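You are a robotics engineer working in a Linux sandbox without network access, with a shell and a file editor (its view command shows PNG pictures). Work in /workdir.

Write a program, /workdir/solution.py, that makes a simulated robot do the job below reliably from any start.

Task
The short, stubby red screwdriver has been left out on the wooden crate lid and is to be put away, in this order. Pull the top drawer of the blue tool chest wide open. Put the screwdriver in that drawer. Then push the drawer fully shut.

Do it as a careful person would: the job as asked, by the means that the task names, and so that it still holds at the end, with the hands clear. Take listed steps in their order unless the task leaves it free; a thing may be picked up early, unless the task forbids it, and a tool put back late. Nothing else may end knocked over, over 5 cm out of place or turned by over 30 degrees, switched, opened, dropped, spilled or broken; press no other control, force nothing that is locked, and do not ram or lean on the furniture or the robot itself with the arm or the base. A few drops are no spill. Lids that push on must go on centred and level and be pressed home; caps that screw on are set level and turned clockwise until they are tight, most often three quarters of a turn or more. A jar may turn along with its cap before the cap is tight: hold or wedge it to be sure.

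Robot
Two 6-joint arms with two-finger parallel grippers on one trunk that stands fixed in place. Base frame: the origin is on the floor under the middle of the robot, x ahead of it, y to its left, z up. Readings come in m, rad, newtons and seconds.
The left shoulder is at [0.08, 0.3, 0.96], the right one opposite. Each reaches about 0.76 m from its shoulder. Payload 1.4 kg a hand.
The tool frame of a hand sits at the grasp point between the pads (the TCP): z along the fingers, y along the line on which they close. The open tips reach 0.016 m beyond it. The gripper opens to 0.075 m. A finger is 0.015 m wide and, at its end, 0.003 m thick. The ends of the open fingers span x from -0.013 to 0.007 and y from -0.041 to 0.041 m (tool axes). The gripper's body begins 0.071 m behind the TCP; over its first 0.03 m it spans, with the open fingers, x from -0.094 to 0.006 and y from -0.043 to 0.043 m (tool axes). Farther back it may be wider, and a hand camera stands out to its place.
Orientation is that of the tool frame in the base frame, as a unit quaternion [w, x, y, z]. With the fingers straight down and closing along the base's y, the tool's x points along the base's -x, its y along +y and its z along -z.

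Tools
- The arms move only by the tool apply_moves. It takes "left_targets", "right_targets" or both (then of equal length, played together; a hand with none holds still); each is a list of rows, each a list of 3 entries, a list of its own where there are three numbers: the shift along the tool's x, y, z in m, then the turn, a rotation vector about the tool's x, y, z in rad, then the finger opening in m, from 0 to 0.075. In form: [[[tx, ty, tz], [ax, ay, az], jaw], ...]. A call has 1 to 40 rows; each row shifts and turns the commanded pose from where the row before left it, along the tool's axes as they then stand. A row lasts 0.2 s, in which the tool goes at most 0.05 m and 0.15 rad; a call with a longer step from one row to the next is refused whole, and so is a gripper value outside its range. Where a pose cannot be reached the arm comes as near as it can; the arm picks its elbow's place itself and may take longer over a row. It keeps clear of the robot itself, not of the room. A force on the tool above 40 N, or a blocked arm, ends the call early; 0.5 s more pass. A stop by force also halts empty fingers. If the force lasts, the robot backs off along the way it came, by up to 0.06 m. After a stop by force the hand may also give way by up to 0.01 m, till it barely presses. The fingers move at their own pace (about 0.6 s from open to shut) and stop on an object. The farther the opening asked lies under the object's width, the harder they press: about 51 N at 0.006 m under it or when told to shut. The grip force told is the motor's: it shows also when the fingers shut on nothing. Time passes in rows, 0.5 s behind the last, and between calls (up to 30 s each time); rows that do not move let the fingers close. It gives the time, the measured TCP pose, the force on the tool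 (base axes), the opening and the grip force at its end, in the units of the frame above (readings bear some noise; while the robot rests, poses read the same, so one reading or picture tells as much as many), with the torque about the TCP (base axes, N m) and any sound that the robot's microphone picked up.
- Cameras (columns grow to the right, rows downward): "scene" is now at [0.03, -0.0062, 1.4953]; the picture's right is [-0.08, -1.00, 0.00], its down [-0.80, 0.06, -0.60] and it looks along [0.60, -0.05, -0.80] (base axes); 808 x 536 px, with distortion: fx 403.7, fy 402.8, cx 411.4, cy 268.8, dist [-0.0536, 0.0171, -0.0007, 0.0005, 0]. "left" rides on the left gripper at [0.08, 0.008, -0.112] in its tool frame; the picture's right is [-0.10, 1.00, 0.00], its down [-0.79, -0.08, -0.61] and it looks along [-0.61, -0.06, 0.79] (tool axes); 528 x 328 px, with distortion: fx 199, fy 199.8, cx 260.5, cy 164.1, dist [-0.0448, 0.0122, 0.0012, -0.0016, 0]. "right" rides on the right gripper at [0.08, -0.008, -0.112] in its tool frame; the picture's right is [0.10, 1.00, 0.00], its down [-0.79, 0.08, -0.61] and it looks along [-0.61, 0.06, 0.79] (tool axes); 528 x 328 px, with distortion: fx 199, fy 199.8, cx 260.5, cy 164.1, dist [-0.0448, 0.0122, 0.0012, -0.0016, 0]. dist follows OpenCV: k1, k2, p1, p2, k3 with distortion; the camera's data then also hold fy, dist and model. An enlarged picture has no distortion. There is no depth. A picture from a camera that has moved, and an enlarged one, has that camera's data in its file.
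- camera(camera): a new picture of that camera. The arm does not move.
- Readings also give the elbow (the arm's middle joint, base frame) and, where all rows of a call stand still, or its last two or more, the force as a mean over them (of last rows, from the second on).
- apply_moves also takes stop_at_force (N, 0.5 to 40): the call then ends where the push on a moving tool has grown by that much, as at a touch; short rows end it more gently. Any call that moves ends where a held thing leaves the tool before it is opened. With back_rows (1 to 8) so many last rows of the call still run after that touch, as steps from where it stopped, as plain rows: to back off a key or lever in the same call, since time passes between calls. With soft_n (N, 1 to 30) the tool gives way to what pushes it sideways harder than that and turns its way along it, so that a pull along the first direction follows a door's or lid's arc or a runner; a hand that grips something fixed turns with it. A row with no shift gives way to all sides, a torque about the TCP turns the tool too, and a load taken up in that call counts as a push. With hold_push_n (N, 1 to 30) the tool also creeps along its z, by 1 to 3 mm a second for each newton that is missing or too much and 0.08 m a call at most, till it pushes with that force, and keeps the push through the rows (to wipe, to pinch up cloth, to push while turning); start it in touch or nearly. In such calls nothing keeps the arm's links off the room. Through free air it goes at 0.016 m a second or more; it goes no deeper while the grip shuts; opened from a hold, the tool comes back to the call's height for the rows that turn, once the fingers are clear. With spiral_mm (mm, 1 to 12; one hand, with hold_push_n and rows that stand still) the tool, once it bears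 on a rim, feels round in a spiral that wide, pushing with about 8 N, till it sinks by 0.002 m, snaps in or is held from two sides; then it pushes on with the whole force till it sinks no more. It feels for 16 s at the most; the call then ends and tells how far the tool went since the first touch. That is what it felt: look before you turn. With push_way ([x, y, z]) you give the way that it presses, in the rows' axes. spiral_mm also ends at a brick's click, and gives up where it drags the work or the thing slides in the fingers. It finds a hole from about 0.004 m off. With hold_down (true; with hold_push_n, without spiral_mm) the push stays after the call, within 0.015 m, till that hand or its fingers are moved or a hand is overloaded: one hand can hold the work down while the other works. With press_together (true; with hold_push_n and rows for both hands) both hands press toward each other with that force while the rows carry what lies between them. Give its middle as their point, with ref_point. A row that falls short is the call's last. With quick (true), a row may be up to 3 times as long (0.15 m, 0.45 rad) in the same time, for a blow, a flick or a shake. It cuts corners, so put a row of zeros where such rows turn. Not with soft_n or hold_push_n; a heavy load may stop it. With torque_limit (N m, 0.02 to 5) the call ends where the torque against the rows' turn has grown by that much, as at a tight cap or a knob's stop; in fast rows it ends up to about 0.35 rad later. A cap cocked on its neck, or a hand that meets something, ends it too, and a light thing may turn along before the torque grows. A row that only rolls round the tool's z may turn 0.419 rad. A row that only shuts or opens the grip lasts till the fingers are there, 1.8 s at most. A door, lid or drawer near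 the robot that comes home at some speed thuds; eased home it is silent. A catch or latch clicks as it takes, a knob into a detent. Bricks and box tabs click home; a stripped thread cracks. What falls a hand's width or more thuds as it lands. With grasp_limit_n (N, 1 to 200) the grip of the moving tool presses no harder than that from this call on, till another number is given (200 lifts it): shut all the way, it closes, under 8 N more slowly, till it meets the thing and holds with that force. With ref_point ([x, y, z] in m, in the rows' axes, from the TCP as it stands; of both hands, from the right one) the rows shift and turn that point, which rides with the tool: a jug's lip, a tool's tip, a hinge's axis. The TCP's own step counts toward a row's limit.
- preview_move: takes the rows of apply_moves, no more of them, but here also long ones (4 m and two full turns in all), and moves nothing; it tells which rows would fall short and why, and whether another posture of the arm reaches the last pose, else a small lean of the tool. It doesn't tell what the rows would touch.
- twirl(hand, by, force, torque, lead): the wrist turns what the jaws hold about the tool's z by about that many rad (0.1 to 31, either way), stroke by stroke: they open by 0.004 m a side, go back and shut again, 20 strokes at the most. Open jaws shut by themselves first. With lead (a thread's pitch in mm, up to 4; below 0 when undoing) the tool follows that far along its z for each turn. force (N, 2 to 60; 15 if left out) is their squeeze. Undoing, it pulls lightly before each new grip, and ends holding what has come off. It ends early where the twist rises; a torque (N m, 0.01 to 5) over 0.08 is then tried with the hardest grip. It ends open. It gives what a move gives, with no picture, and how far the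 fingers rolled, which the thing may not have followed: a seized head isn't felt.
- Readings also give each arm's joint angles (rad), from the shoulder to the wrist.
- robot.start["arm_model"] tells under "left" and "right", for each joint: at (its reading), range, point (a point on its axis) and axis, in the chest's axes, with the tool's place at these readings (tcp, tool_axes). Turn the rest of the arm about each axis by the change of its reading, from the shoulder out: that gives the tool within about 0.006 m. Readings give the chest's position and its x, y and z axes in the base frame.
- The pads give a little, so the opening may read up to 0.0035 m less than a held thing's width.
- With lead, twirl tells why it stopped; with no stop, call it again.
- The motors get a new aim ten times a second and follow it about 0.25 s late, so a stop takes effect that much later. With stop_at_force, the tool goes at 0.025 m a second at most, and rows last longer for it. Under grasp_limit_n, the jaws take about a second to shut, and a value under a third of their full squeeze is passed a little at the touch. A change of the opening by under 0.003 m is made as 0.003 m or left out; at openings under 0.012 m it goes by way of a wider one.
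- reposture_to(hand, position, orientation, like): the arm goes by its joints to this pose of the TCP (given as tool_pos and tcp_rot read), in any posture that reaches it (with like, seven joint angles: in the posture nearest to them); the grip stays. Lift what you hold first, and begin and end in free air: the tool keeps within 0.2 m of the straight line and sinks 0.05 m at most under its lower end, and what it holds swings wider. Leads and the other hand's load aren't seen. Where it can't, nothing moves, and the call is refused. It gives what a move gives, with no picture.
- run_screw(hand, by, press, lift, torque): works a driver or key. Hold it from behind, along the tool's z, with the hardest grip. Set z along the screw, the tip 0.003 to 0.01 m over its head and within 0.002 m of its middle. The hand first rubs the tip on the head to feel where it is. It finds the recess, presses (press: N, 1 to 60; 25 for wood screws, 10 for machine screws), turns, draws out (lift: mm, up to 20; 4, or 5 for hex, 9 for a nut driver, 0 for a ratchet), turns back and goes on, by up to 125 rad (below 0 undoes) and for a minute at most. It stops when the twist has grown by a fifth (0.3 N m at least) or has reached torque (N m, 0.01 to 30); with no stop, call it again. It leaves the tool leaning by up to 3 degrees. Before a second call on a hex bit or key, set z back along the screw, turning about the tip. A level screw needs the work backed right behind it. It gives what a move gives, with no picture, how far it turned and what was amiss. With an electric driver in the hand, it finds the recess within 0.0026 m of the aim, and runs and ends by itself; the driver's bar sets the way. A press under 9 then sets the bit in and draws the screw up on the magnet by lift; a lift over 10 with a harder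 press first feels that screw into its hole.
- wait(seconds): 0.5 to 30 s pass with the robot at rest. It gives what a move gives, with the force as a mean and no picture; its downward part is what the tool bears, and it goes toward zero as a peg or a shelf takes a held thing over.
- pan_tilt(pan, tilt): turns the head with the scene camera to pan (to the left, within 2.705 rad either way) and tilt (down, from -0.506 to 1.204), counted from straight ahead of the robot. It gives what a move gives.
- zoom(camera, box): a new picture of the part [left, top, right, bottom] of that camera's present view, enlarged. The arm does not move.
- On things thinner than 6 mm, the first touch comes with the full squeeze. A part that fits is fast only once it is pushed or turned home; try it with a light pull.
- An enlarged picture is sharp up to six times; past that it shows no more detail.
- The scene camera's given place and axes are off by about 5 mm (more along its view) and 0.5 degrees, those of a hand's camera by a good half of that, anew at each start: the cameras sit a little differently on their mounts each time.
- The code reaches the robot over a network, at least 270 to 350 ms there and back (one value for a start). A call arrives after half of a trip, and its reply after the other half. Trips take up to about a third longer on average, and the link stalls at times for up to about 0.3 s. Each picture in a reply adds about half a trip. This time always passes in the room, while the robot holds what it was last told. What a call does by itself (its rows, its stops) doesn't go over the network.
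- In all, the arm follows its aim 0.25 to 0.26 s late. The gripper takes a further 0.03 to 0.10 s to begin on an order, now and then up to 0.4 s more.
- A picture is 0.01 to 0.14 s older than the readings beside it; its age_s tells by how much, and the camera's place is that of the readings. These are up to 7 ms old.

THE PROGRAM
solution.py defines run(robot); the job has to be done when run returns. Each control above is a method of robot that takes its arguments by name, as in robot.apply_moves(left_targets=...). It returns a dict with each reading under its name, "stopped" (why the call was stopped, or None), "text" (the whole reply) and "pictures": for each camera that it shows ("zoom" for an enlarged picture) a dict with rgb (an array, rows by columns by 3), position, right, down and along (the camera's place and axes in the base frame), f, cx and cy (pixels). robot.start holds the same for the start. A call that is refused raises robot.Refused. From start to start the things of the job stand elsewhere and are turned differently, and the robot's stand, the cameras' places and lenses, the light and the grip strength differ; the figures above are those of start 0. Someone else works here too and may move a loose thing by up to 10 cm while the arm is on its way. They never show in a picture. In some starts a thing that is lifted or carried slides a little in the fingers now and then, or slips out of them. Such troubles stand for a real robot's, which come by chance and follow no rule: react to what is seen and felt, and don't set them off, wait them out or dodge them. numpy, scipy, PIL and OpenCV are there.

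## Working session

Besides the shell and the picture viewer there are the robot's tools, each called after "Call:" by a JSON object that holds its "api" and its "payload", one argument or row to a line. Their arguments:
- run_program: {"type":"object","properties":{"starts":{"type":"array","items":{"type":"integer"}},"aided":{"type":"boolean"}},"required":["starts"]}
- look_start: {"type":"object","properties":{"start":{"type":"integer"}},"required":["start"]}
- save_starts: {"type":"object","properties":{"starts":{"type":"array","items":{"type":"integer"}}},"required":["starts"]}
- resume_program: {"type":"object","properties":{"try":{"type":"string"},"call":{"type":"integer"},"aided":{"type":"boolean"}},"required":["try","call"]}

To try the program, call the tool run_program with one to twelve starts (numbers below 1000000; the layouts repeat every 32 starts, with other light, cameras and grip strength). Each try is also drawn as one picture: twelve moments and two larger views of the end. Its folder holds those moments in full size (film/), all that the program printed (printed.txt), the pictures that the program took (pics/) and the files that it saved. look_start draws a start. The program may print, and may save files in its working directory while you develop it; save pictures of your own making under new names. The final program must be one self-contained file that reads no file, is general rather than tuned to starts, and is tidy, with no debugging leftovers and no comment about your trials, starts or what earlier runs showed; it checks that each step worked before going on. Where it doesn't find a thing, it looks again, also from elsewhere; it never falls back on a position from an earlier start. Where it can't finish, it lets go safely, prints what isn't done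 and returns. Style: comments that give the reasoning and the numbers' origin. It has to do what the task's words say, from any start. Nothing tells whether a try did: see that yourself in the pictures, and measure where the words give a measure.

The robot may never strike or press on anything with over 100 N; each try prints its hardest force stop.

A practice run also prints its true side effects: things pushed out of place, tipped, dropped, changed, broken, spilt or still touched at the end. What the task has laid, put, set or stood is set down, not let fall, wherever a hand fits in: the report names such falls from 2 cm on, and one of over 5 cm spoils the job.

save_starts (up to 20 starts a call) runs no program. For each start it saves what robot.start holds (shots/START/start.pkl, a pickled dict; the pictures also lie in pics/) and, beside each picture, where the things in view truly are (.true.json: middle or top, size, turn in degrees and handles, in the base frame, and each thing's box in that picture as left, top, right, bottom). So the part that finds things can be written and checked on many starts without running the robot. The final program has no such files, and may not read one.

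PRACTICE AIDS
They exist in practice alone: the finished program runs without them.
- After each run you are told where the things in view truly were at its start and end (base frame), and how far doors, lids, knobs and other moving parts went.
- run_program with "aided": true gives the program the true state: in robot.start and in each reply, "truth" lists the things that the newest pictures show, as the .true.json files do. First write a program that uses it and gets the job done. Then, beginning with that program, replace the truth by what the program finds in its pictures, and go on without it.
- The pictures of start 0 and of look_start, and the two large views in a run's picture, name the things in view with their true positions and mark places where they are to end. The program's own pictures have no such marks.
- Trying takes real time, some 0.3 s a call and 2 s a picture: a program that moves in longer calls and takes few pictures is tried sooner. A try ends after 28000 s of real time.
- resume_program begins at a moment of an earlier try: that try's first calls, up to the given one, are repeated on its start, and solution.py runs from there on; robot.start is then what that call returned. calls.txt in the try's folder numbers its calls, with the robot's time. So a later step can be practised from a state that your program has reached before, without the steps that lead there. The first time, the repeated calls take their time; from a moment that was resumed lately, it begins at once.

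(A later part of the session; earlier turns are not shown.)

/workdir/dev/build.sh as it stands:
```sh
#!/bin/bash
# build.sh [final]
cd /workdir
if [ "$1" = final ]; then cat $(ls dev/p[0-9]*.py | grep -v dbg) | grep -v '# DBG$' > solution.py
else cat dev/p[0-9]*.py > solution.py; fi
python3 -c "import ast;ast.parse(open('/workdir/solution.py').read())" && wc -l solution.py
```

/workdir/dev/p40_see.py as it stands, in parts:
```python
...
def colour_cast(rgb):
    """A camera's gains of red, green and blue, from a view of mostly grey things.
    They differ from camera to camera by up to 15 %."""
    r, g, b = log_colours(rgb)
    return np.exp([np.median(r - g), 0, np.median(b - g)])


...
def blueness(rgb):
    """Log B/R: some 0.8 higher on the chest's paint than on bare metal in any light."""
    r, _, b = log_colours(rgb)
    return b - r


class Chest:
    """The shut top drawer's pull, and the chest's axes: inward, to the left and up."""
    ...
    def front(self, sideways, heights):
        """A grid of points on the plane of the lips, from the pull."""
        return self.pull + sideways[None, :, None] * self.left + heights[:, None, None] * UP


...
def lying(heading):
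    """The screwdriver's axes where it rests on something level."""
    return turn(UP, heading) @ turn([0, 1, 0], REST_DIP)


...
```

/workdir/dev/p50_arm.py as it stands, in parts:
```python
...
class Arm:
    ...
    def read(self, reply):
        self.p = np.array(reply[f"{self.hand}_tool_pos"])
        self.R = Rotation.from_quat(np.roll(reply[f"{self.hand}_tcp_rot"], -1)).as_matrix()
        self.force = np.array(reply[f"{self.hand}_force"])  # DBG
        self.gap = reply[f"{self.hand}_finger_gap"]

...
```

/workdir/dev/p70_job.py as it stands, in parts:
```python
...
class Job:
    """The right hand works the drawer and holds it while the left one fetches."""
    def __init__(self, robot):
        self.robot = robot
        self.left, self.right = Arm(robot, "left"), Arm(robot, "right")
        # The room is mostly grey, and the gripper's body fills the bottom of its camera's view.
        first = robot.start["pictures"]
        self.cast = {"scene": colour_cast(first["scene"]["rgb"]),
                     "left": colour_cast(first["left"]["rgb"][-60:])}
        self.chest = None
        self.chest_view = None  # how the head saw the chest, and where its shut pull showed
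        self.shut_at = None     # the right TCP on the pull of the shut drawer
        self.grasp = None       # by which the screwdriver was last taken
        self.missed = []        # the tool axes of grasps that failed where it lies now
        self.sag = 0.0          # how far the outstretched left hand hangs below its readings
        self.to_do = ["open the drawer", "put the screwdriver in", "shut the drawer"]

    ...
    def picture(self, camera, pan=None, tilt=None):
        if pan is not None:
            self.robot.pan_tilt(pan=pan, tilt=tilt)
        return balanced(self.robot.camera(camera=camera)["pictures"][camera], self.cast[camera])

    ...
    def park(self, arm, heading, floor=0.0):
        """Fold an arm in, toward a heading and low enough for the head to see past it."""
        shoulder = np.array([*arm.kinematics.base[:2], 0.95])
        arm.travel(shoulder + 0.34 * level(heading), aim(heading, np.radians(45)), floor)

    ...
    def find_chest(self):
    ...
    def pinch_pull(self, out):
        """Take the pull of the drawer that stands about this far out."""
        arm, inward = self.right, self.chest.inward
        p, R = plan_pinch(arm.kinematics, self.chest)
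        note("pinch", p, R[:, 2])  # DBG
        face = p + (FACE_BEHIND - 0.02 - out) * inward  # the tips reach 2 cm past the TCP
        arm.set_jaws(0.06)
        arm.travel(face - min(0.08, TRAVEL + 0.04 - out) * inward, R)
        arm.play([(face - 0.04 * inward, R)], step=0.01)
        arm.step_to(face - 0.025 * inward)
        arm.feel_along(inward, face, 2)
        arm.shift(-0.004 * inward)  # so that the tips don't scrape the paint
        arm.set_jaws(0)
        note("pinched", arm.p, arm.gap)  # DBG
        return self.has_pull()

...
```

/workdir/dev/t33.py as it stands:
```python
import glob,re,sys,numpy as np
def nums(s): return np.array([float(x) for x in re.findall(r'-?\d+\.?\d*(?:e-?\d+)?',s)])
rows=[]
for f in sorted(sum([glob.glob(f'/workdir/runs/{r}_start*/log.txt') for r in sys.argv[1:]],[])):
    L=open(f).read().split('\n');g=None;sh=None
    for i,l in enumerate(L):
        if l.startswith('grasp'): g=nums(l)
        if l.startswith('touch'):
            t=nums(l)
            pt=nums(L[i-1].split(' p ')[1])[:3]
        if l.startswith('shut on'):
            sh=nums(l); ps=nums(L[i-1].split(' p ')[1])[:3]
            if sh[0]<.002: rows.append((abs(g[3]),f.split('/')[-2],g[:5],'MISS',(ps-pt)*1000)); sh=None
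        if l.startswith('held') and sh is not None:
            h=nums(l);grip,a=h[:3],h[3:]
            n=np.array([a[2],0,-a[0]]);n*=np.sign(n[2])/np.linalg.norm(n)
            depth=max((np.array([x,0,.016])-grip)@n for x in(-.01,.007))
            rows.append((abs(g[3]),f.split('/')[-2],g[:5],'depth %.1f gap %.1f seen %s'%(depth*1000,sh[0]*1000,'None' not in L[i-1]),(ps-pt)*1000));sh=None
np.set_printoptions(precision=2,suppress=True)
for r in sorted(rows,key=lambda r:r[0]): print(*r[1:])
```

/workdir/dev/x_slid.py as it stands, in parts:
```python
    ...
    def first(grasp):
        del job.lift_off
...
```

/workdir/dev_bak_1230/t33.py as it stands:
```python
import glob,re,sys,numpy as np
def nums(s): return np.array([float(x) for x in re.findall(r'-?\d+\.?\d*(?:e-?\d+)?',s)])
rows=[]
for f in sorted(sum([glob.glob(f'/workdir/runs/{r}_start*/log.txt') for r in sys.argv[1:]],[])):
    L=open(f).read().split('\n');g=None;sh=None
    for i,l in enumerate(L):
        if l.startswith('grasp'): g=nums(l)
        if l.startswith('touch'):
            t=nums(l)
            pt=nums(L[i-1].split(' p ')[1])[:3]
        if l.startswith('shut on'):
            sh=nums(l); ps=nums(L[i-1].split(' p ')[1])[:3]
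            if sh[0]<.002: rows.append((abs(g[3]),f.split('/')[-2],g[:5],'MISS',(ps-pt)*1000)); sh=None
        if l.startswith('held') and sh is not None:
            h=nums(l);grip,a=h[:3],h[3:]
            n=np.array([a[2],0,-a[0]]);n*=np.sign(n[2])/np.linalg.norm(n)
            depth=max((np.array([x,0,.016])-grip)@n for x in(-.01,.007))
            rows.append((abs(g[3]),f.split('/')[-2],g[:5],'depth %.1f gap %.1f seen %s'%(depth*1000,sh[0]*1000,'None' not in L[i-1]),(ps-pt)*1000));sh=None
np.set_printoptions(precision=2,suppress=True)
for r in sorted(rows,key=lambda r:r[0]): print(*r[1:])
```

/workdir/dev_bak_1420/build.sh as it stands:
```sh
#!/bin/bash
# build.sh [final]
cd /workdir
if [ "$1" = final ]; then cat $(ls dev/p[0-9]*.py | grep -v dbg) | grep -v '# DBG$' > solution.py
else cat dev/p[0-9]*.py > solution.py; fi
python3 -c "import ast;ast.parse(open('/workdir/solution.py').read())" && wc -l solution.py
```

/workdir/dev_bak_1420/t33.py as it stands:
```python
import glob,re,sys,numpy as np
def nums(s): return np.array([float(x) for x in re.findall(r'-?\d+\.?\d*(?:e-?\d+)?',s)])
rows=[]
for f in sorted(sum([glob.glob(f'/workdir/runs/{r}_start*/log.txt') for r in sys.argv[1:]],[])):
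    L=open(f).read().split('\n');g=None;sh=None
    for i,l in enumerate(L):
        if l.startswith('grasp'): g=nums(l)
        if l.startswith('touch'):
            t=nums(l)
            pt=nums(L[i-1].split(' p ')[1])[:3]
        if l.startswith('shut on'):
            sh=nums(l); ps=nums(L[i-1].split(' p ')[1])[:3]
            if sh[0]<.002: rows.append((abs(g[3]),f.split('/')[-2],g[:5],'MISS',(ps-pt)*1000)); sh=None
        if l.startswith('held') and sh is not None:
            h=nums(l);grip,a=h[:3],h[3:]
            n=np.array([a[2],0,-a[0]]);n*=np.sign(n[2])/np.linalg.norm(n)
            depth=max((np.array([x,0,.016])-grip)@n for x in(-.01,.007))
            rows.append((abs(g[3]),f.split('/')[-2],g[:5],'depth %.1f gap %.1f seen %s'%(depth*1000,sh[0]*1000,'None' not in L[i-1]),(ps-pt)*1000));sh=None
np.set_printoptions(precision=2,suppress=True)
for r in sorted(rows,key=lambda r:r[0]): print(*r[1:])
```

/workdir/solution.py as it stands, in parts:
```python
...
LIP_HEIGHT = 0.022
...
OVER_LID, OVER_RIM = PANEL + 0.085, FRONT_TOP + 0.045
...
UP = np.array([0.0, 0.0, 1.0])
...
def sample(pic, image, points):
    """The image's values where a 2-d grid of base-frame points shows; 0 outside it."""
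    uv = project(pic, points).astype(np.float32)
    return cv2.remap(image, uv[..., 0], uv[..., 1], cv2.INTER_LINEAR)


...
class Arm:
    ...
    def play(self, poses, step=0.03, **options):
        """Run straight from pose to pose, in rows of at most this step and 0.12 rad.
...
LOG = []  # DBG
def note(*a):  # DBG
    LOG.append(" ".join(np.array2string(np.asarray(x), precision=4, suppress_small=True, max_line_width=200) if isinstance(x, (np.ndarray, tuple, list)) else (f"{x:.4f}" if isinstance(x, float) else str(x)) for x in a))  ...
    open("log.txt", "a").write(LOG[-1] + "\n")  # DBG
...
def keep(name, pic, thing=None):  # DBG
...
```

Call:
{"api": "run_program", "payload": {
  "starts": [266,267,268,270,271,272,273,274,275,276,277,278]
}}

```text
start 266: the program ran to its end; ended at 165 s after 95 calls; force stops 0; side effects: none; picture: runs/028_start266/film.png
truly, at the start (base frame, m): top tool chest drawer middle [0.961, -0.26, 0.872], slid to 0.0 (shut 0.0, open 0.375); stubby screwdriver middle [0.642, 0.374, 0.816], turned -66.0 degrees
truly, at the end (base frame, m): top tool chest drawer middle [0.961, -0.26, 0.872], slid to 0.0001 (shut 0.0, open 0.375); stubby screwdriver middle [0.971, -0.052, 0.869], turned -92.0 degrees; adjustable spanner middle [0.671, 0.71, 0.808], turned -65.0 degrees
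truly, parts that move: top tool chest drawer slides from 0 (shut) to 375 (open) mm: 0 at the start, 0 to 375 on the way, 0.1 at the end; second tool chest drawer slides from 0 (shut) to 375 (open) mm: 0 at the start, 0 to 0 on the way, 0 at the end; third tool chest drawer slides from 0 (shut) to 375 (open) mm: 0 at the start, 0 to 0 on the way, 0 at the end; fourth tool chest drawer slides from 0 (shut) to 375 (open) mm: 0 at the start, 0 to 0 on the way, 0 at the end; bronze bush slides from 0 (shut) to 12 (open) mm: 0 at the start, 0 to 0 on the way, 0 at the end; press button slides from 0 (shut) to 6 (open) mm: -0 at the start, -0 to -0 on the way, -0 at the end; press ram slides from 0 (shut) to 60 (open) mm: -0 at the start, -0 to -0 on the way, -0 at the end
The screwdriver is in the top drawer, and the drawer is shut.

start 267: the program ran to its end; ended at 182 s after 104 calls; force stops 0; side effects: none; picture: runs/028_start267/film.png
truly, at the start (base frame, m): top tool chest drawer middle [0.961, -0.26, 0.872], slid to 0.0 (shut 0.0, open 0.375); stubby screwdriver middle [0.728, 0.403, 0.816], turned 8.0 degrees; adjustable spanner middle [0.64, 0.675, 0.808], turned -65.0 degrees
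truly, at the end (base frame, m): top tool chest drawer middle [0.961, -0.26, 0.872], slid to -0.0 (shut 0.0, open 0.375); stubby screwdriver middle [0.982, -0.046, 0.868], turned -63.0 degrees; adjustable spanner middle [0.64, 0.675, 0.808], turned -65.0 degrees
truly, parts that move: top tool chest drawer slides from 0 (shut) to 375 (open) mm: 0 at the start, 0 to 375 on the way, -0 at the end; second tool chest drawer slides from 0 (shut) to 375 (open) mm: 0 at the start, 0 to 0 on the way, 0 at the end; third tool chest drawer slides from 0 (shut) to 375 (open) mm: 0 at the start, 0 to 0 on the way, 0 at the end; fourth tool chest drawer slides from 0 (shut) to 375 (open) mm: 0 at the start, 0 to 0 on the way, 0 at the end; bronze bush slides from 0 (shut) to 12 (open) mm: 0 at the start, 0 to 0 on the way, 0 at the end; press button slides from 0 (shut) to 6 (open) mm: -0 at the start, -0 to -0 on the way, -0 at the end; press ram slides from 0 (shut) to 60 (open) mm: -0 at the start, -0 to -0 on the way, -0 at the end
The screwdriver is in the top drawer, and the drawer is shut.

start 268: the program ran to its end; ended at 155 s after 89 calls; force stops 0; side effects: none; picture: runs/028_start268/film.png
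truly, at the start (base frame, m): top tool chest drawer middle [0.961, -0.36, 0.872], slid to 0.0 (shut 0.0, open 0.375); stubby screwdriver middle [0.662, 0.379, 0.816], turned 71.0 degrees; adjustable spanner middle [0.683, 0.61, 0.808], turned -65.0 degrees
truly, at the end (base frame, m): top tool chest drawer middle [0.961, -0.36, 0.872], slid to 0.0001 (shut 0.0, open 0.375); stubby screwdriver middle [0.964, -0.132, 0.869], turned -82.0 degrees; adjustable spanner middle [0.683, 0.61, 0.808], turned -65.0 degrees
truly, parts that move: top tool chest drawer slides from 0 (shut) to 375 (open) mm: 0 at the start, 0 to 375 on the way, 0.1 at the end; second tool chest drawer slides from 0 (shut) to 375 (open) mm: 0 at the start, 0 to 0 on the way, 0 at the end; third tool chest drawer slides from 0 (shut) to 375 (open) mm: 0 at the start, 0 to 0 on the way, 0 at the end; fourth tool chest drawer slides from 0 (shut) to 375 (open) mm: 0 at the start, 0 to 0 on the way, 0 at the end; bronze bush slides from 0 (shut) to 12 (open) mm: 0 at the start, 0 to 0 on the way, 0 at the end; press button slides from 0 (shut) to 6 (open) mm: -0 at the start, -0 to -0 on the way, -0 at the end; press ram slides from 0 (shut) to 60 (open) mm: -0 at the start, -0 to -0 on the way, -0 at the end
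The screwdriver is in the top drawer, and the drawer is shut.

start 270: the program ran to its end; ended at 190 s after 110 calls; force stops 0; side effects: none; picture: runs/028_start270/film.png
truly, at the start (base frame, m): top tool chest drawer middle [0.961, -0.26, 0.872], slid to 0.0 (shut 0.0, open 0.375); stubby screwdriver middle [0.65, 0.422, 0.816], turned 103.0 degrees
truly, at the end (base frame, m): top tool chest drawer middle [0.961, -0.26, 0.872], slid to 0.0001 (shut 0.0, open 0.375); stubby screwdriver middle [0.996, -0.056, 0.868], turned -102.0 degrees; adjustable spanner middle [0.64, 0.681, 0.808], turned -65.0 degrees
truly, parts that move: top tool chest drawer slides from 0 (shut) to 375 (open) mm: 0 at the start, 0 to 375 on the way, 0.1 at the end; second tool chest drawer slides from 0 (shut) to 375 (open) mm: 0 at the start, 0 to 0 on the way, 0 at the end; third tool chest drawer slides from 0 (shut) to 375 (open) mm: 0 at the start, 0 to 0 on the way, 0 at the end; fourth tool chest drawer slides from 0 (shut) to 375 (open) mm: 0 at the start, 0 to 0 on the way, 0 at the end; bronze bush slides from 0 (shut) to 12 (open) mm: 0 at the start, 0 to 0 on the way, 0 at the end; press button slides from 0 (shut) to 6 (open) mm: -0 at the start, -0 to -0 on the way, -0 at the end; press ram slides from 0 (shut) to 60 (open) mm: -0 at the start, -0 to -0 on the way, -0 at the end
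The screwdriver is in the top drawer, and the drawer is shut.

start 271: the program ran to its end; ended at 166 s after 100 calls; force stops 0; side effects: none; picture: runs/028_start271/film.png
truly, at the start (base frame, m): top tool chest drawer middle [0.961, -0.21, 0.872], slid to 0.0 (shut 0.0, open 0.375); stubby screwdriver middle [0.627, 0.548, 0.816], turned 64.0 degrees
truly, at the end (base frame, m): top tool chest drawer middle [0.961, -0.21, 0.872], slid to 0.0002 (shut 0.0, open 0.375); stubby screwdriver middle [0.958, 0.006, 0.868], turned -70.0 degrees
truly, parts that move: top tool chest drawer slides from 0 (shut) to 375 (open) mm: 0 at the start, 0 to 375 on the way, 0.2 at the end; second tool chest drawer slides from 0 (shut) to 375 (open) mm: 0 at the start, 0 to 0 on the way, 0 at the end; third tool chest drawer slides from 0 (shut) to 375 (open) mm: 0 at the start, 0 to 0 on the way, 0 at the end; fourth tool chest drawer slides from 0 (shut) to 375 (open) mm: 0 at the start, 0 to 0 on the way, 0 at the end; bronze bush slides from 0 (shut) to 12 (open) mm: 0 at the start, 0 to 0 on the way, 0 at the end; press button slides from 0 (shut) to 6 (open) mm: -0 at the start, -0 to -0 on the way, -0 at the end; press ram slides from 0 (shut) to 60 (open) mm: -0 at the start, -0 to -0 on the way, -0 at the end
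The screwdriver is in the top drawer, and the drawer is shut.

start 272: the program ran to its end; ended at 192 s after 102 calls; force stops 0; side effects: none; picture: runs/028_start272/film.png
truly, at the start (base frame, m): top tool chest drawer middle [0.961, -0.36, 0.872], slid to 0.0 (shut 0.0, open 0.375); stubby screwdriver middle [0.747, 0.319, 0.816], turned -162.0 degrees; adjustable spanner middle [0.685, 0.61, 0.808], turned -65.0 degrees
truly, at the end (base frame, m): top tool chest drawer middle [0.961, -0.36, 0.872], slid to 0.0002 (shut 0.0, open 0.375); stubby screwdriver middle [0.923, -0.107, 0.869], turned 83.0 degrees; adjustable spanner middle [0.685, 0.61, 0.808], turned -65.0 degrees
truly, parts that move: top tool chest drawer slides from 0 (shut) to 375 (open) mm: 0 at the start, 0 to 375 on the way, 0.2 at the end; second tool chest drawer slides from 0 (shut) to 375 (open) mm: 0 at the start, 0 to 0 on the way, 0 at the end; third tool chest drawer slides from 0 (shut) to 375 (open) mm: 0 at the start, 0 to 0 on the way, 0 at the end; fourth tool chest drawer slides from 0 (shut) to 375 (open) mm: 0 at the start, 0 to 0 on the way, 0 at the end; bronze bush slides from 0 (shut) to 12 (open) mm: 0 at the start, 0 to 0 on the way, 0 at the end; press button slides from 0 (shut) to 6 (open) mm: -0 at the start, -0 to -0 on the way, -0 at the end; press ram slides from 0 (shut) to 60 (open) mm: -0 at the start, -0 to -0 on the way, -0 at the end
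The screwdriver is in the top drawer, and the drawer is shut.

start 273: the program ran to its end; ended at 180 s after 101 calls; force stops 0; side effects: none; picture: runs/028_start273/film.png
truly, at the start (base frame, m): top tool chest drawer middle [0.961, -0.21, 0.872], slid to 0.0 (shut 0.0, open 0.375); stubby screwdriver middle [0.661, 0.393, 0.816], turned 170.0 degrees
truly, at the end (base frame, m): top tool chest drawer middle [0.961, -0.21, 0.872], slid to 0.0002 (shut 0.0, open 0.375); stubby screwdriver middle [0.964, -0.013, 0.868], turned 107.0 degrees
truly, parts that move: top tool chest drawer slides from 0 (shut) to 375 (open) mm: 0 at the start, 0 to 375 on the way, 0.2 at the end; second tool chest drawer slides from 0 (shut) to 375 (open) mm: 0 at the start, 0 to 0 on the way, 0 at the end; third tool chest drawer slides from 0 (shut) to 375 (open) mm: 0 at the start, 0 to 0 on the way, 0 at the end; fourth tool chest drawer slides from 0 (shut) to 375 (open) mm: 0 at the start, 0 to 0 on the way, 0 at the end; bronze bush slides from 0 (shut) to 12 (open) mm: 0 at the start, 0 to 0 on the way, 0 at the end; press ram slides from 0 (shut) to 60 (open) mm: -0 at the start, -0 to -0 on the way, -0 at the end; press button slides from 0 (shut) to 6 (open) mm: -0 at the start, -0 to -0 on the way, -0 at the end
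The screwdriver is in the top drawer, and the drawer is shut.

start 274: the program ran to its end; ended at 158 s after 89 calls; force stops 0; side effects: none; picture: runs/028_start274/film.png
truly, at the start (base frame, m): top tool chest drawer middle [0.961, -0.26, 0.872], slid to 0.0 (shut 0.0, open 0.375); adjustable spanner middle [0.64, 0.676, 0.808], turned -65.0 degrees
truly, at the end (base frame, m): top tool chest drawer middle [0.961, -0.26, 0.872], slid to 0.0002 (shut 0.0, open 0.375); stubby screwdriver middle [0.992, -0.018, 0.868], turned -26.0 degrees; steel parts dish middle [0.78, 0.546, 0.821], turned -90.0 degrees
truly, parts that move: top tool chest drawer slides from 0 (shut) to 375 (open) mm: 0 at the start, 0 to 375 on the way, 0.2 at the end; second tool chest drawer slides from 0 (shut) to 375 (open) mm: 0 at the start, 0 to 0 on the way, 0 at the end; third tool chest drawer slides from 0 (shut) to 375 (open) mm: 0 at the start, 0 to 0 on the way, 0 at the end; fourth tool chest drawer slides from 0 (shut) to 375 (open) mm: 0 at the start, 0 to 0 on the way, 0 at the end; bronze bush slides from 0 (shut) to 12 (open) mm: 0 at the start, 0 to 0 on the way, 0 at the end; press button slides from 0 (shut) to 6 (open) mm: -0 at the start, -0 to -0 on the way, -0 at the end; press ram slides from 0 (shut) to 60 (open) mm: -0 at the start, -0 to -0 on the way, -0 at the end
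The screwdriver is in the top drawer, and the drawer is shut.

start 275: the program ran to its end; ended at 143 s after 62 calls; force stops 4, the hardest at 40 N; side effects: none; picture: runs/028_start275/film.png
truly, at the start (base frame, m): top tool chest drawer middle [0.961, -0.21, 0.872], slid to 0.0 (shut 0.0, open 0.375); stubby screwdriver middle [0.69, 0.412, 0.816], turned 44.0 degrees
truly, at the end (base frame, m): top tool chest drawer middle [0.961, -0.21, 0.872], slid to -0.0 (shut 0.0, open 0.375); stubby screwdriver middle [0.69, 0.412, 0.816], turned 44.0 degrees
truly, parts that move: top tool chest drawer slides from 0 (shut) to 375 (open) mm: 0 at the start, 0 to 0 on the way, -0 at the end; second tool chest drawer slides from 0 (shut) to 375 (open) mm: 0 at the start, 0 to 0 on the way, 0 at the end; third tool chest drawer slides from 0 (shut) to 375 (open) mm: 0 at the start, 0 to 0 on the way, 0 at the end; fourth tool chest drawer slides from 0 (shut) to 375 (open) mm: 0 at the start, 0 to 0 on the way, 0 at the end
Not done: open the drawer, put the screwdriver in, shut the drawer (the drawer could not be pulled open).

start 276: the program ran to its end; ended at 168 s after 93 calls; force stops 0; side effects: none; picture: runs/028_start276/film.png
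truly, at the start (base frame, m): top tool chest drawer middle [0.961, -0.26, 0.872], slid to 0.0 (shut 0.0, open 0.375); stubby screwdriver middle [0.664, 0.502, 0.816], turned -144.0 degrees
truly, at the end (base frame, m): top tool chest drawer middle [0.961, -0.26, 0.872], slid to 0.0002 (shut 0.0, open 0.375); stubby screwdriver middle [0.989, -0.099, 0.868], turned 107.0 degrees; adjustable spanner middle [0.679, 0.71, 0.808], turned -65.0 degrees
truly, parts that move: top tool chest drawer slides from 0 (shut) to 375 (open) mm: 0 at the start, 0 to 375 on the way, 0.2 at the end; second tool chest drawer slides from 0 (shut) to 375 (open) mm: 0 at the start, 0 to 0 on the way, 0 at the end; third tool chest drawer slides from 0 (shut) to 375 (open) mm: 0 at the start, 0 to 0 on the way, 0 at the end; fourth tool chest drawer slides from 0 (shut) to 375 (open) mm: 0 at the start, 0 to 0 on the way, 0 at the end; bronze bush slides from 0 (shut) to 12 (open) mm: 0 at the start, 0 to 0 on the way, 0 at the end; press button slides from 0 (shut) to 6 (open) mm: -0 at the start, -0 to -0 on the way, -0 at the end; press ram slides from 0 (shut) to 60 (open) mm: -0 at the start, -0 to -0 on the way, -0 at the end; pressure knob turns from 0 (shut) to 270 (open) degrees: 0 at the start, 0 to 0 on the way, 0 at the end
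The screwdriver is in the top drawer, and the drawer is shut.

start 277: the program ran to its end; ended at 173 s after 99 calls; force stops 0; side effects: none; picture: runs/028_start277/film.png
truly, at the start (base frame, m): top tool chest drawer middle [0.961, -0.21, 0.872], slid to 0.0 (shut 0.0, open 0.375); stubby screwdriver middle [0.688, 0.38, 0.816], turned -38.0 degrees
truly, at the end (base frame, m): top tool chest drawer middle [0.961, -0.21, 0.872], slid to 0.0002 (shut 0.0, open 0.375); stubby screwdriver middle [0.957, -0.167, 0.869], turned -71.0 degrees
truly, parts that move: top tool chest drawer slides from 0 (shut) to 375 (open) mm: 0 at the start, 0 to 375 on the way, 0.2 at the end; second tool chest drawer slides from 0 (shut) to 375 (open) mm: 0 at the start, 0 to 0 on the way, 0 at the end; third tool chest drawer slides from 0 (shut) to 375 (open) mm: 0 at the start, 0 to 0 on the way, 0 at the end; fourth tool chest drawer slides from 0 (shut) to 375 (open) mm: 0 at the start, 0 to 0 on the way, 0 at the end; bronze bush slides from 0 (shut) to 12 (open) mm: 0 at the start, 0 to 0 on the way, 0 at the end; press button slides from 0 (shut) to 6 (open) mm: -0 at the start, -0 to -0 on the way, -0 at the end; press ram slides from 0 (shut) to 60 (open) mm: -0 at the start, -0 to -0 on the way, -0 at the end
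The screwdriver is in the top drawer, and the drawer is shut.

start 278: the program ran to its end; ended at 159 s after 96 calls; force stops 0; side effects: none; picture: runs/028_start278/film.png
truly, at the start (base frame, m): top tool chest drawer middle [0.961, -0.26, 0.872], slid to 0.0 (shut 0.0, open 0.375)
truly, at the end (base frame, m): top tool chest drawer middle [0.961, -0.26, 0.872], slid to 0.0001 (shut 0.0, open 0.375); stubby screwdriver middle [0.943, -0.14, 0.868], turned -85.0 degrees
truly, parts that move: top tool chest drawer slides from 0 (shut) to 375 (open) mm: 0 at the start, 0 to 375 on the way, 0.1 at the end; second tool chest drawer slides from 0 (shut) to 375 (open) mm: 0 at the start, 0 to 0 on the way, 0 at the end; third tool chest drawer slides from 0 (shut) to 375 (open) mm: 0 at the start, 0 to 0 on the way, 0 at the end; fourth tool chest drawer slides from 0 (shut) to 375 (open) mm: 0 at the start, 0 to 0 on the way, 0 at the end; bronze bush slides from 0 (shut) to 12 (open) mm: 0 at the start, 0 to 0 on the way, 0 at the end; press button slides from 0 (shut) to 6 (open) mm: -0 at the start, -0 to -0 on the way, -0 at the end; press ram slides from 0 (shut) to 60 (open) mm: -0 at the start, -0 to -0 on the way, -0 at the end; pressure knob turns from 0 (shut) to 270 (open) degrees: 0 at the start, 0 to 0 on the way, 0 at the end
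The screwdriver is in the top drawer, and the drawer is shut.
```

```bash
cd /workdir; cut -c1-260 runs/028_start275/log.txt | sed 's/stopped in row/row/; s/(the readings are from after the stop)//' | head -60; python3 dev/t33.py 028; python3 dev/t43.py 28
```

```text
    l t5 p [0.2321 0.5937 0.9498] lag [-2.8  1.1  0.2] F [3.2 1.8 1.3] gap 0.0750   
    r t9 p [ 0.4001 -0.3002  0.9498] lag [0.  0.1 0.2] F [ 3.3 -0.4 -0.1] gap 0.0750   
chest [ 0.7842 -0.2145  0.9279] 0.0018
pinch [ 0.7843 -0.2345  0.916 ] [ 0.9781  0.0017 -0.2079]
    r t14 p [ 0.4    -0.3003  0.9498] lag [0.1 0.2 0.2] F [ 2.5 -0.7  0. ] gap 0.0601   
    r t21 p [ 0.7112 -0.2381  0.9178] lag [ 1.1  3.5 -1.8] F [-4.8 -1.6  2.5] gap 0.0601   
    r t23 p [ 0.7513 -0.234   0.9246] lag [ 1.  -0.5 -8.6] F [-8.3 -0.8  1.2] gap 0.0601   
    r t24 p [ 0.7603 -0.234   0.9191] lag [  7.9  -1.  -11.7] F [-25.8  -2.3   4.8] gap 0.0596   
    r t26 p [ 0.759  -0.2353  0.92  ] lag [ 12.2   0.3 -12.6] F [2.  0.3 0.9] gap 0.0601 row 1 (right hand): the force on the tool passed its limit at 40 N ; the commanded pose is now the me  
    r t27 p [ 0.7589 -0.2349  0.92  ] lag [ 3.1 -0.4  0. ] F [ 1.7 -0.2  0.4] gap 0.0601 row 1 (right hand): the force on the tool changed by as much as was asked; the commanded pose now lies on the row's line, as far along as t  
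    r t28 p [ 0.7546 -0.2349  0.9076] lag [ 0.3 -0.  12.4] F [ 7.4  2.5 -1.7] gap 0.0601   
    r t30 p [ 0.7551 -0.2338  0.9071] lag [-0.2 -1.1 12.9] F [ 6.2  1.7 -2.3] gap 0.0000   
pinched [ 0.7551 -0.2338  0.9071] 0.0000
    r t32 p [ 0.755  -0.2338  0.9068] lag [-0.1 -1.1 13.2] F [ 6.1  2.2 -2. ] gap 0.0601   
    r t35 p [ 0.6857 -0.2365  0.9085] lag [-0.8  1.5 11.5] F [ 4.7  0.9 -1.7] gap 0.0601   
    r t41 p [ 0.4059 -0.3079  0.9494] lag [-5.8  7.8  0.6] F [3.7 1.2 0.1] gap 0.0601   
chest [ 0.7842 -0.2145  0.9279] 0.0018
pinch [ 0.7843 -0.2345  0.916 ] [ 0.9781  0.0018 -0.2079]
    r t46 p [ 0.4057 -0.308   0.9491] lag [-5.6  7.9  0.9] F [3.9 0.5 0.2] gap 0.0601   
    r t53 p [ 0.7117 -0.2366  0.9169] lag [ 0.6  2.  -0.9] F [-4.9 -1.5  1. ] gap 0.0601   
    r t54 p [ 0.752  -0.2324  0.9228] lag [ 0.3 -2.1 -6.8] F [-8.5 -0.9  1.2] gap 0.0601   
    r t56 p [ 0.7601 -0.2339  0.9204] lag [  7.4  -2.7 -11.2] F [2.1 1.3 0. ] gap 0.0601 row 2 (right hand): the force on the tool passed its limit at 40 N ; the commanded pose is now the me  
    r t57 p [ 0.7601 -0.2339  0.92  ] lag [3.  0.  0.4] F [-7.7 -0.8  0.7] gap 0.0598   
    r t58 p [ 0.7601 -0.2336  0.92  ] lag [ 6.  -0.3  0.4] F [3.  1.4 0.3] gap 0.0601 row 1 (right hand): the force on the tool changed by as much as was asked; the commanded pose now lies on the row's line, as far along as t  
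    r t59 p [ 0.7557 -0.2342  0.91  ] lag [ 0.4  0.6 10. ] F [ 5.1  0.8 -0.9] gap 0.0601   
    r t61 p [ 0.7565 -0.2329  0.9107] lag [-0.4 -0.7  9.3] F [ 4.1  1.  -2.2] gap 0.0000   
pinched [ 0.7565 -0.2329  0.9107] 0.0000
    r t64 p [ 0.7564 -0.2331  0.9108] lag [-0.3 -0.5  9.2] F [ 4.1  0.9 -3.2] gap 0.0601   
    r t66 p [ 0.6879 -0.2382  0.9081] lag [-1.8  4.5 11.9] F [ 5.1  0.4 -3.3] gap 0.0601   
    r t72 p [ 0.4034 -0.3104  0.9446] lag [-3.3 10.3  5.4] F [0.8 1.8 0.2] gap 0.0601   
chest [ 0.7842 -0.2145  0.9279] 0.0018
pinch [ 0.7843 -0.2345  0.916 ] [ 0.9781  0.0017 -0.2079]
    r t78 p [ 0.4032 -0.3104  0.9444] lag [-3.1 10.3  5.6] F [2.1 0.7 1.3] gap 0.0601   
    r t84 p [ 0.7094 -0.2371  0.9171] lag [ 2.9  2.5 -1.1] F [-4.6 -2.4  1.9] gap 0.0601   
    r t86 p [ 0.7503 -0.2332  0.923 ] lag [ 2.  -1.3 -7. ] F [-7.8 -1.2  2.5] gap 0.0601   
    r t87 p [ 0.7605 -0.2332  0.9178] lag [ 8.8 -2.6 -8.8] F [-30.   -1.    5.4] gap 0.0598   
    r t88 p [ 0.7599 -0.2351  0.9167] lag [12.4 -0.7 -7.7] F [2.  1.6 0.2] gap 0.0601 row 1 (right hand): the force on the tool passed its limit at 40 N ; the commanded pose is now the me  
    r t90 p [ 0.7597 -0.2347  0.9167] lag [ 3.2 -0.4  0. ] F [2.3 1.7 0.4] gap 0.0601 row 1 (right hand): the force on the tool changed by as much as was asked; the commanded pose now lies on the row's line, as far along as t  
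    r t91 p [ 0.7548 -0.2342  0.9029] lag [ 0.9 -0.5 13.8] F [ 7.8  2.6 -0.9] gap 0.0601   
    r t93 p [ 0.7552 -0.2327  0.9043] lag [ 0.5 -2.  12.4] F [ 3.6  0.3 -1.9] gap 0.0000   
pinched [ 0.7552 -0.2327  0.9043] 0.0000
    r t95 p [ 0.7551 -0.2322  0.9048] lag [ 0.6 -2.5 11.9] F [ 3.2  1.2 -2.3] gap 0.0605   
    r t98 p [ 0.6871 -0.2352  0.9053] lag [-1.4  0.4 11.4] F [ 6.4  0.  -2.6] gap 0.0605   
    r t104 p [ 0.4042 -0.3061  0.9501] lag [-4.1  6.  -0.1] F [ 3.1  0.4 -0.2] gap 0.0605   
chest [ 0.783  -0.2146  0.9289] 0.0018
pinch [ 0.783  -0.2346  0.916 ] [ 0.9781  0.0018 -0.2079]
    r t109 p [ 0.4039 -0.3062  0.9499] lag [-3.8  6.1  0.1] F [3.5 1.  0.8] gap 0.0605   
    r t115 p [ 0.7091 -0.2376  0.9182] lag [ 1.9  2.8 -2.2] F [-5.9 -2.2  1.4] gap 0.0605   
    r t117 p [ 0.7492 -0.2319  0.9231] lag [ 1.8 -2.8 -7.1] F [-12.1  -2.9   2.8] gap 0.0605   
    r t119 p [ 0.7603 -0.2328  0.9182] lag [ 7.6 -4.7 -9.3] F [-29.2  -1.1   5. ] gap 0.0601   
    r t120 p [ 0.7594 -0.2341  0.9187] lag [11.5 -3.4 -9.8] F [2.9 0.9 0.4] gap 0.0603 row 1 (right hand): the force on the tool passed its limit at 40 N ; the commanded pose is now the me  
    r t121 p [ 0.7592 -0.2336  0.9185] lag [ 3.2 -0.5  0.2] F [0.8 1.  1. ] gap 0.0605 row 1 (right hand): the force on the tool changed by as much as was asked; the commanded pose now lies on the row's line, as far along as t  
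    r t122 p [ 0.7547 -0.2311  0.9064] lag [ 0.5 -2.5 12.1] F [12.5  3.2 -4. ] gap 0.0605   
    r t125 p [ 0.7546 -0.2319  0.9053] lag [ 0.6 -1.7 13.2] F [ 5.4  1.5 -1.2] gap 0.0000   
pinched [ 0.7546 -0.2319  0.9053] 0.0000
    r t127 p [ 0.7546 -0.2315  0.9061] lag [ 0.6 -2.1 12.4] F [ 4.9  1.2 -1.4] gap 0.0598   
    r t129 p [ 0.6851 -0.2352  0.9063] lag [ 0.1  1.5 12.2] F [ 6.9  1.4 -1.5] gap 0.0598   
    r t136 p [ 0.405  -0.3072  0.95  ] lag [-4.9  7.1  0. ] F [3.1 0.6 1.2] gap 0.0598   
chest [ 0.7842 -0.2145  0.928 ] 0.0018
    l t143 p [0.3579 0.4589 0.9477] lag [0.6 4.  2.3] F [-1.6  0.3  0.5] gap 0.0750   
028_start267 [ 0.  0. 30.  0.  0.] depth 8.9 gap 34.3 seen True [2.1 0.4 9.2]
028_start271 [ 0.  0. 35.  0.  0.] depth 5.0 gap 34.9 seen True [5.4 8.3 9.4]
028_start273 [180.   0.  35.   0.   0.] depth 11.8 gap 35.2 seen True [ 0.2 -0.2  3.3]
028_start277 [ 0.  0. 45.  0.  0.] depth 12.1 gap 35.0 seen True [-2.1 -0.9  3.3]
028_start278 [ 0.  0. 50.  0.  0.] depth 13.5 gap 35.3 seen True [-6.  -1.3  5.5]
028_start274 [ 0.  0. 40. -5.  0.] depth 11.2 gap 34.3 seen True [ 0.7  8.1 -0.8]
028_start276 [180.   0.  45.  -5.   0.] depth 12.8 gap 35.6 seen True [ 0.8  0.9 -0.6]
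028_start268 [  0.   0.  40. -10.   0.] depth 13.7 gap 34.0 seen True [-0.3  1.8 -2.4]
028_start272 [180.     0.    50.   -10.     0.05] depth 11.2 gap 4.8 seen False [12.3  3.9 -0.8]
028_start266 [ 0.  0. 10. 15.  0.] depth 11.3 gap 35.3 seen True [ 1.3  0.6 -2.6]
028_start270 [  0.   0.   0. -20.   0.] depth 10.8 gap 35.7 seen True [-1.5 -0.6 -4.4]
028_start270 [  0.   0.   0. -20.   0.] g34.6 | LOST dz 39 t+2 p [0.639 0.387 0.859]
028_start272 [180.     0.    50.   -10.     0.05] g4.8 | None | d11.2 | None | d11.2 | floor
12
```

View /workdir/runs/028_start275/film.png

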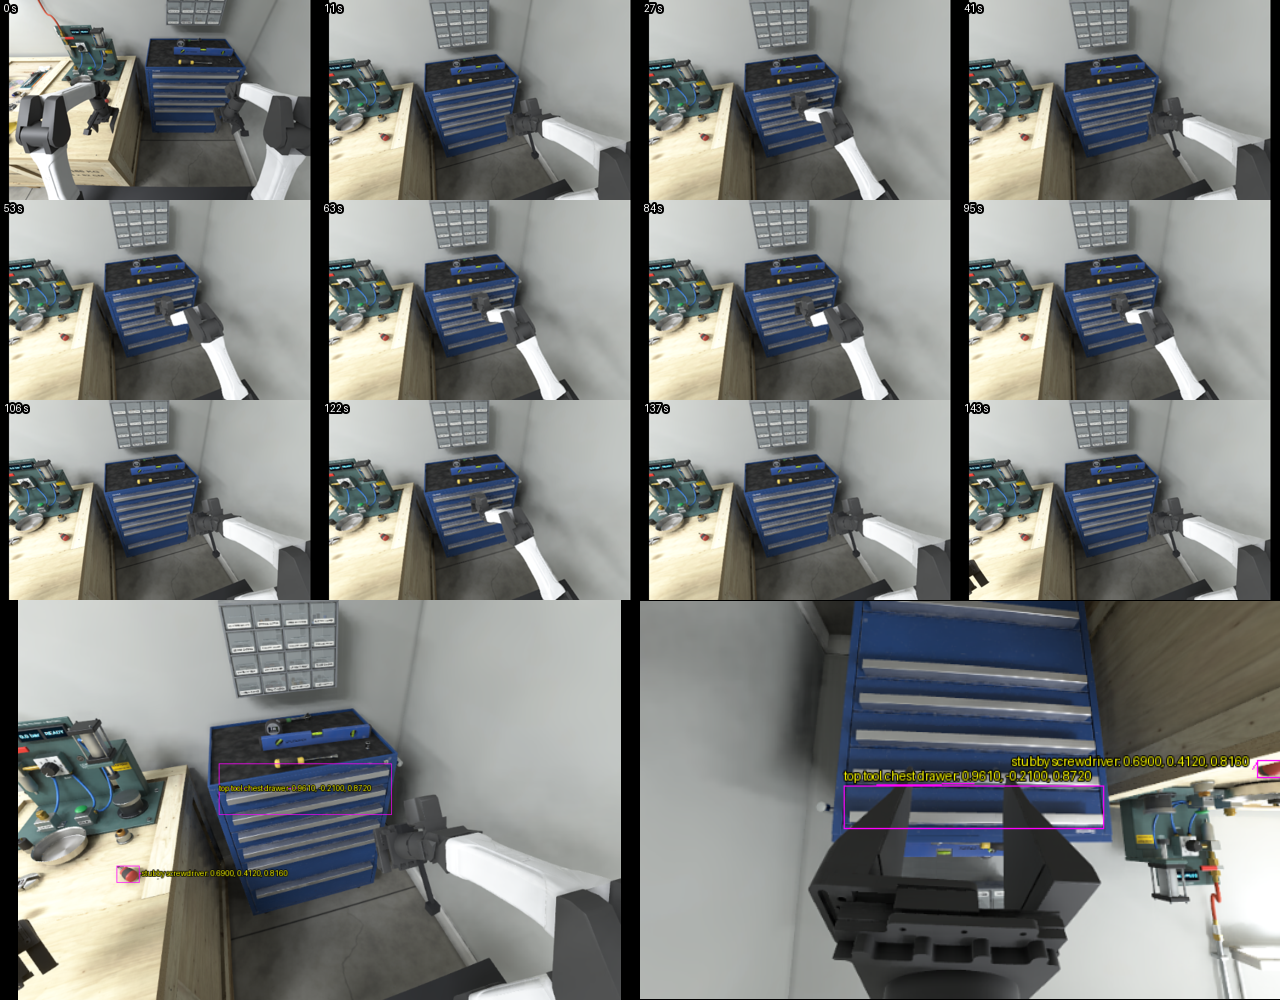

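```bash
cd /workdir; cat > dev/t44.py <<'E'
import glob,re,sys,numpy as np
def nums(s): return np.array([float(x) for x in re.findall(r'-?\d+\.?\d*(?:e-?\d+)?',s)])
seen={}
for f in sorted(glob.glob('/workdir/runs/0*_start*/log.txt')):
    r=f.split('/')[-2]
    if int(r[:3])<int(sys.argv[1]): continue
    L=open(f).read().split('\n')
    I=[i for i,l in enumerate(L) if l.startswith('pinched')]
    if not I: continue
    i=I[0]; k=[j for j in range(i) if L[j].startswith('pinch ')][0]
    pl=nums(L[k]); P=[nums(L[j].split(' p ')[1])[:3] for j in range(k+1,i) if ' p [' in L[j]]
    n=nums(L[i])
    seen[r.split('start')[1]]=(round((n[2]-pl[2])*1000),round((n[0]-pl[0])*1000),round((P[3][2]-pl[2])*1000),round((P[2][2]-pl[2])*1000),round(n[3]*1000),len(I),r,round(pl[0],2),round(np.degrees(np.arcsin(-pl[5]))))
v=sorted(seen.values())
for x in v[:8]+v[-8:]: print(x)
a=np.array([x[:4] for x in v]); print(len(v),a.mean(0),a.std(0),a.min(0),a.max(0))
print([x for x in v if x[5]>1])
E
python3 dev/t44.py 12; cat dev/p30_cam.py; sed -n '1,/^class Screwdriver/p' dev/p40_see.py
```

```text
(-15, 27, 0, 6, 26, 1, '026_start264', np.float64(0.75), 8)
(-14, 13, 0, 6, 24, 1, '012_start8', np.float64(0.75), 4)
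(-14, 16, 0, 6, 24, 1, '021_start136', np.float64(0.74), 4)
(-13, 6, 0, 7, 27, 1, '012_start6', np.float64(0.81), 12)
(-13, 13, -1, 6, 28, 1, '020_start102', np.float64(0.81), 12)
(-13, 21, 1, 7, 28, 1, '025_start262', np.float64(0.8), 12)
(-12, 20, 0, 7, 27, 1, '021_start130', np.float64(0.8), 12)
(-12, 21, 1, 7, 27, 1, '020_start70', np.float64(0.79), 12)
(16, 9, 3, 8, 28, 1, '019_start45', np.float64(0.79), 12)
(17, -6, 2, 8, 28, 1, '025_start141', np.float64(0.8), 12)
(17, 1, 2, 7, 29, 1, '025_start333', np.float64(0.8), 12)
(17, 1, 2, 9, 28, 1, '023_start173', np.float64(0.8), 12)
(17, 2, 2, 8, 28, 1, '024_start269', np.float64(0.8), 12)
(17, 3, 3, 7, 28, 1, '023_start205', np.float64(0.79), 12)
(21, -3, 6, 8, 28, 1, '022_start147', np.float64(0.8), 12)
(21, 1, 7, 8, 28, 1, '013_start19', np.float64(0.79), 12)
94 [ 1.60638298 10.14893617  0.55319149  6.74468085] [9.21056064 9.32390824 1.2850782  0.92179485] [-15 -29  -1   5] [21 28  7  9]
[(-9, -29, 3, 9, 0, 4, '028_start275', np.float64(0.78), 12)]


# ---------------------------------------------------------------- cameras

def camera_axes(pic):
    return np.array([pic["right"], pic["down"], pic["along"]], float).T


def rays(pic, pixels):
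    """Base-frame directions through pixels, scaled to one unit along the view."""
    fy = pic.get("fy", pic["f"])
    matrix = np.array([[pic["f"], 0, pic["cx"]], [0, fy, pic["cy"]], [0, 0, 1]])
    flat = cv2.undistortPoints(np.asarray(pixels, float).reshape(-1, 1, 2), matrix,
                               np.asarray(pic.get("dist", np.zeros(5)), float)).reshape(-1, 2)
    return np.c_[flat, np.ones(len(flat))] @ camera_axes(pic).T


def at_height(pic, pixels, z):
    """Where the rays through pixels meet the level plane at this height."""
    d = rays(pic, pixels)
    return pic["position"] + d * ((z - pic["position"][2]) / d[:, 2:])


def project(pic, points):
    """Pixels of base-frame points; points far outside the view stay outside."""
    local = (np.asarray(points, float) - pic["position"]) @ camera_axes(pic)
    depth = np.maximum(local[..., 2], 1e-3)
    x, y = np.clip(local[..., 0] / depth, -3, 3), np.clip(local[..., 1] / depth, -3, 3)
    if "dist" in pic:
        k1, k2, p1, p2, k3 = pic["dist"]
        r = x * x + y * y
        gain = 1 + r * (k1 + r * (k2 + r * k3))
        x, y = (x * gain + 2 * p1 * x * y + p2 * (r + 2 * x * x),
                y * gain + 2 * p2 * x * y + p1 * (r + 2 * y * y))
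    return np.stack([pic["f"] * x + pic["cx"], pic.get("fy", pic["f"]) * y + pic["cy"]], -1)


def sample(pic, image, points):
    """The image's values where a 2-d grid of base-frame points shows; 0 outside it."""
    uv = project(pic, points).astype(np.float32)
    return cv2.remap(image, uv[..., 0], uv[..., 1], cv2.INTER_LINEAR)


# ---------------------------------------------------------------- finding things

def soft(x):
    """A smooth step from 0 to 1 as x passes from about -2 to 2."""
    return 1 / (1 + np.exp(-np.clip(x, -20, 20)))


def log_colours(rgb):
    """Logs of the channels: their differences hardly change with the brightness."""
    return np.moveaxis(np.log(cv2.GaussianBlur(rgb.astype(np.float32), (0, 0), 0.7) + 10), -1, 0)


def colour_cast(rgb):
    """A camera's gains of red, green and blue, from a view of mostly grey things.
    They differ from camera to camera by up to 15 %."""
    r, g, b = log_colours(rgb)
    return np.exp([np.median(r - g), 0, np.median(b - g)])


def balanced(pic, cast):
    return {**pic, "rgb": np.clip((pic["rgb"] + 10.0) / cast - 10, 0, 255).astype(np.uint8)}


def redness(rgb):
    """Near 1 on the handle's red: log R/G is 0.75 there, and 0.4 where it is overexposed.
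    Wood and brass come to 0.35 as well, but have much more green than blue."""
    r, g, b = log_colours(rgb)
    return soft((r - g - np.maximum(g - b - 0.1, 0) - 0.34) / 0.05)


def blueness(rgb):
    """Log B/R: some 0.8 higher on the chest's paint than on bare metal in any light."""
    r, _, b = log_colours(rgb)
    return b - r


class Chest:
    """The shut top drawer's pull, and the chest's axes: inward, to the left and up."""

    def __init__(self, pull, heading):
        self.pull, self.heading = pull, heading
        self.axes = turn(UP, heading)
        self.inward, self.left = self.axes[:, 0], self.axes[:, 1]

    def front(self, sideways, heights):
        """A grid of points on the plane of the lips, from the pull."""
        return self.pull + sideways[None, :, None] * self.left + heights[:, None, None] * UP


def spot_chest(pic):
    """Roughly where the chest is: the upright plane on which the four top lips show
    as bare metal with blue paint below, each at its height. None if there is none."""
    blue = blueness(pic["rgb"])
    sideways = np.arange(-0.8, 0.8, 0.01)
    lips = -PULL_SPACING * np.arange(4)
    heights = np.r_[lips, lips - LIP_HEIGHT / 2 - 0.012]
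    best, chest = 0.4 * PULL_LENGTH / 0.01, None
    for heading in np.radians(np.arange(-20, 21, 2)):
        for x in np.arange(0.5, 1.1, 0.005):
            guess = Chest(np.array([x, -0.2, PULL_HEIGHT]), heading)
            seen = sample(pic, blue, guess.front(sideways, heights))
            match = np.clip((seen[4:] - seen[:4]) / 0.5, -1, 1)
            if match.mean(0).sum() > best:
                best = match.mean(0).sum()
                window = np.convolve(match[0] - 0.3, np.ones(round(PULL_LENGTH / 0.01)), "same")
                chest = Chest(guess.pull + sideways[window.argmax()] * guess.left, heading)
    return chest


def measure_chest(pic, rough):
    """Place the chest by the lower corners of its top lip. They are level and a known
    length apart, which fixes range and heading. None if the lip isn't seen whole."""
    sideways, heights = np.arange(-0.38, 0.38, 0.001), np.arange(0.010, -0.036, -0.0005)
    blue = sample(pic, blueness(pic["rgb"]), rough.front(sideways, heights))
    metal, paint = np.percentile(blue[:, abs(sideways) < 0.2], [15, 85])
    blue = soft(10 * ((blue - metal) / max(paint - metal, 0.3) - 0.5))
    edge = (1 - blue[:-8]) * blue[8:]  # metal, and paint 4 mm lower
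    columns = np.flatnonzero((edge.max(0) > 0.5) & (abs(sideways) < 0.26))
    if len(columns) < 300:
        return None
    lower = (heights[:-8] - 0.002) @ edge[:, columns]**2 / (edge[:, columns]**2).sum(0)
    line = least_squares(lambda c: np.polyval(c, sideways[columns]) - lower, [0, np.median(lower)],
                         loss="soft_l1", f_scale=0.0005).x
    rows = np.round((heights[0] - np.polyval(line, sideways) - 0.005) / 0.0005).astype(int)
    on_lip = cv2.blur(blue, (1, 7))[np.clip(rows, 0, len(heights) - 1), np.arange(len(sideways))]
    middle = len(sideways) // 2
    painted = np.flatnonzero(np.convolve(on_lip, np.ones(5) / 5, "same") > 0.5)
    if not (painted < middle).any() or not (painted > middle).any():
        return None
    ends = sideways[[painted[painted < middle].max(), painted[painted > middle].min()]]
    corners = rough.pull + ends[:, None] * rough.left + np.polyval(line, ends)[:, None] * UP
    if abs(PULL_LENGTH / (ends[1] - ends[0]) - 1) > 0.05:
        return None
    sights = (corners - pic["position"]) / (pic["position"][2] - corners[:, 2:])
    right, left = pic["position"] + sights * PULL_LENGTH / np.linalg.norm(sights[1] - sights[0])
    along = left - right
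    return Chest((left + right) / 2 + LIP_HEIGHT / 2 * UP, np.arctan2(-along[0], along[1]))


def lying(heading):
    """The screwdriver's axes where it rests on something level."""
    return turn(UP, heading) @ turn([0, 1, 0], REST_DIP)


class Screwdriver:
```

```bash
cd /workdir; python3 - <<'E'
p='dev/p40_see.py'
s=open(p).read()
old='def lying(heading):\n'
new='''def lip_offset(pic, chest):
    """How much higher than expected a picture from close by shows the top lip, judged by
    its lower edge: metal above, paint below. The next lip is too far down to be mistaken
    for it. Gives 0 if no such edge shows."""
    heights = np.arange(0.060, -0.0605, -0.001)
    beside = (pic["position"] - chest.pull) @ chest.left + np.arange(-0.02, 0.02, 0.001)
    blue = sample(pic, blueness(pic["rgb"]), chest.front(beside, heights - LIP_HEIGHT / 2))
    edge = np.convolve(blue.mean(1), np.repeat([1, -1], 16) / 16, "valid")
    note("lip", edge.max(), heights[edge.argmax() + 16])  # DBG
    return heights[edge.argmax() + 16] if edge.max() > 0.2 else 0.0


'''+old
s=s.replace(old,new)
open(p,'w').write(s)
p='dev/p70_job.py'
s=open(p).read()
old='''        arm.play([(face - 0.04 * inward, R)], step=0.01)
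'''
new='''        # Out here the hand can be 25 mm off its readings, more than the jaws have to spare.
        drawer = Chest(self.chest.pull - out * inward, self.chest.heading)
        keep("pull", self.picture("right"))  # DBG
        face += lip_offset(self.picture("right"), drawer) * UP
'''+old
assert old in s
s=s.replace(old,new)
old='''        self.cast = {"scene": colour_cast(first["scene"]["rgb"]),
                     "left": colour_cast(first["left"]["rgb"][-60:])}
'''
new='''        self.cast = {hand: colour_cast(first[hand]["rgb"][-60:]) for hand in ("left", "right")}
        self.cast["scene"] = colour_cast(first["scene"]["rgb"])
'''
assert old in s
s=s.replace(old,new)
open(p,'w').write(s)
E
cat > dev/x_pinch.py <<'E'


def run(robot):
    """Test only: pinch the pull, shut and again part open."""
    job = Job(robot)
    job.park(job.left, 1.05, OVER_LID)
    job.find_chest()
    ok = job.pinch_pull(0)
    print(ok, LOG[[l.startswith("lip") for l in LOG].index(True)], job.right.p, job.right.gap)
E
dev/build.sh; cat dev/x_pinch.py >> solution.py
```

```text
1254 solution.py
```

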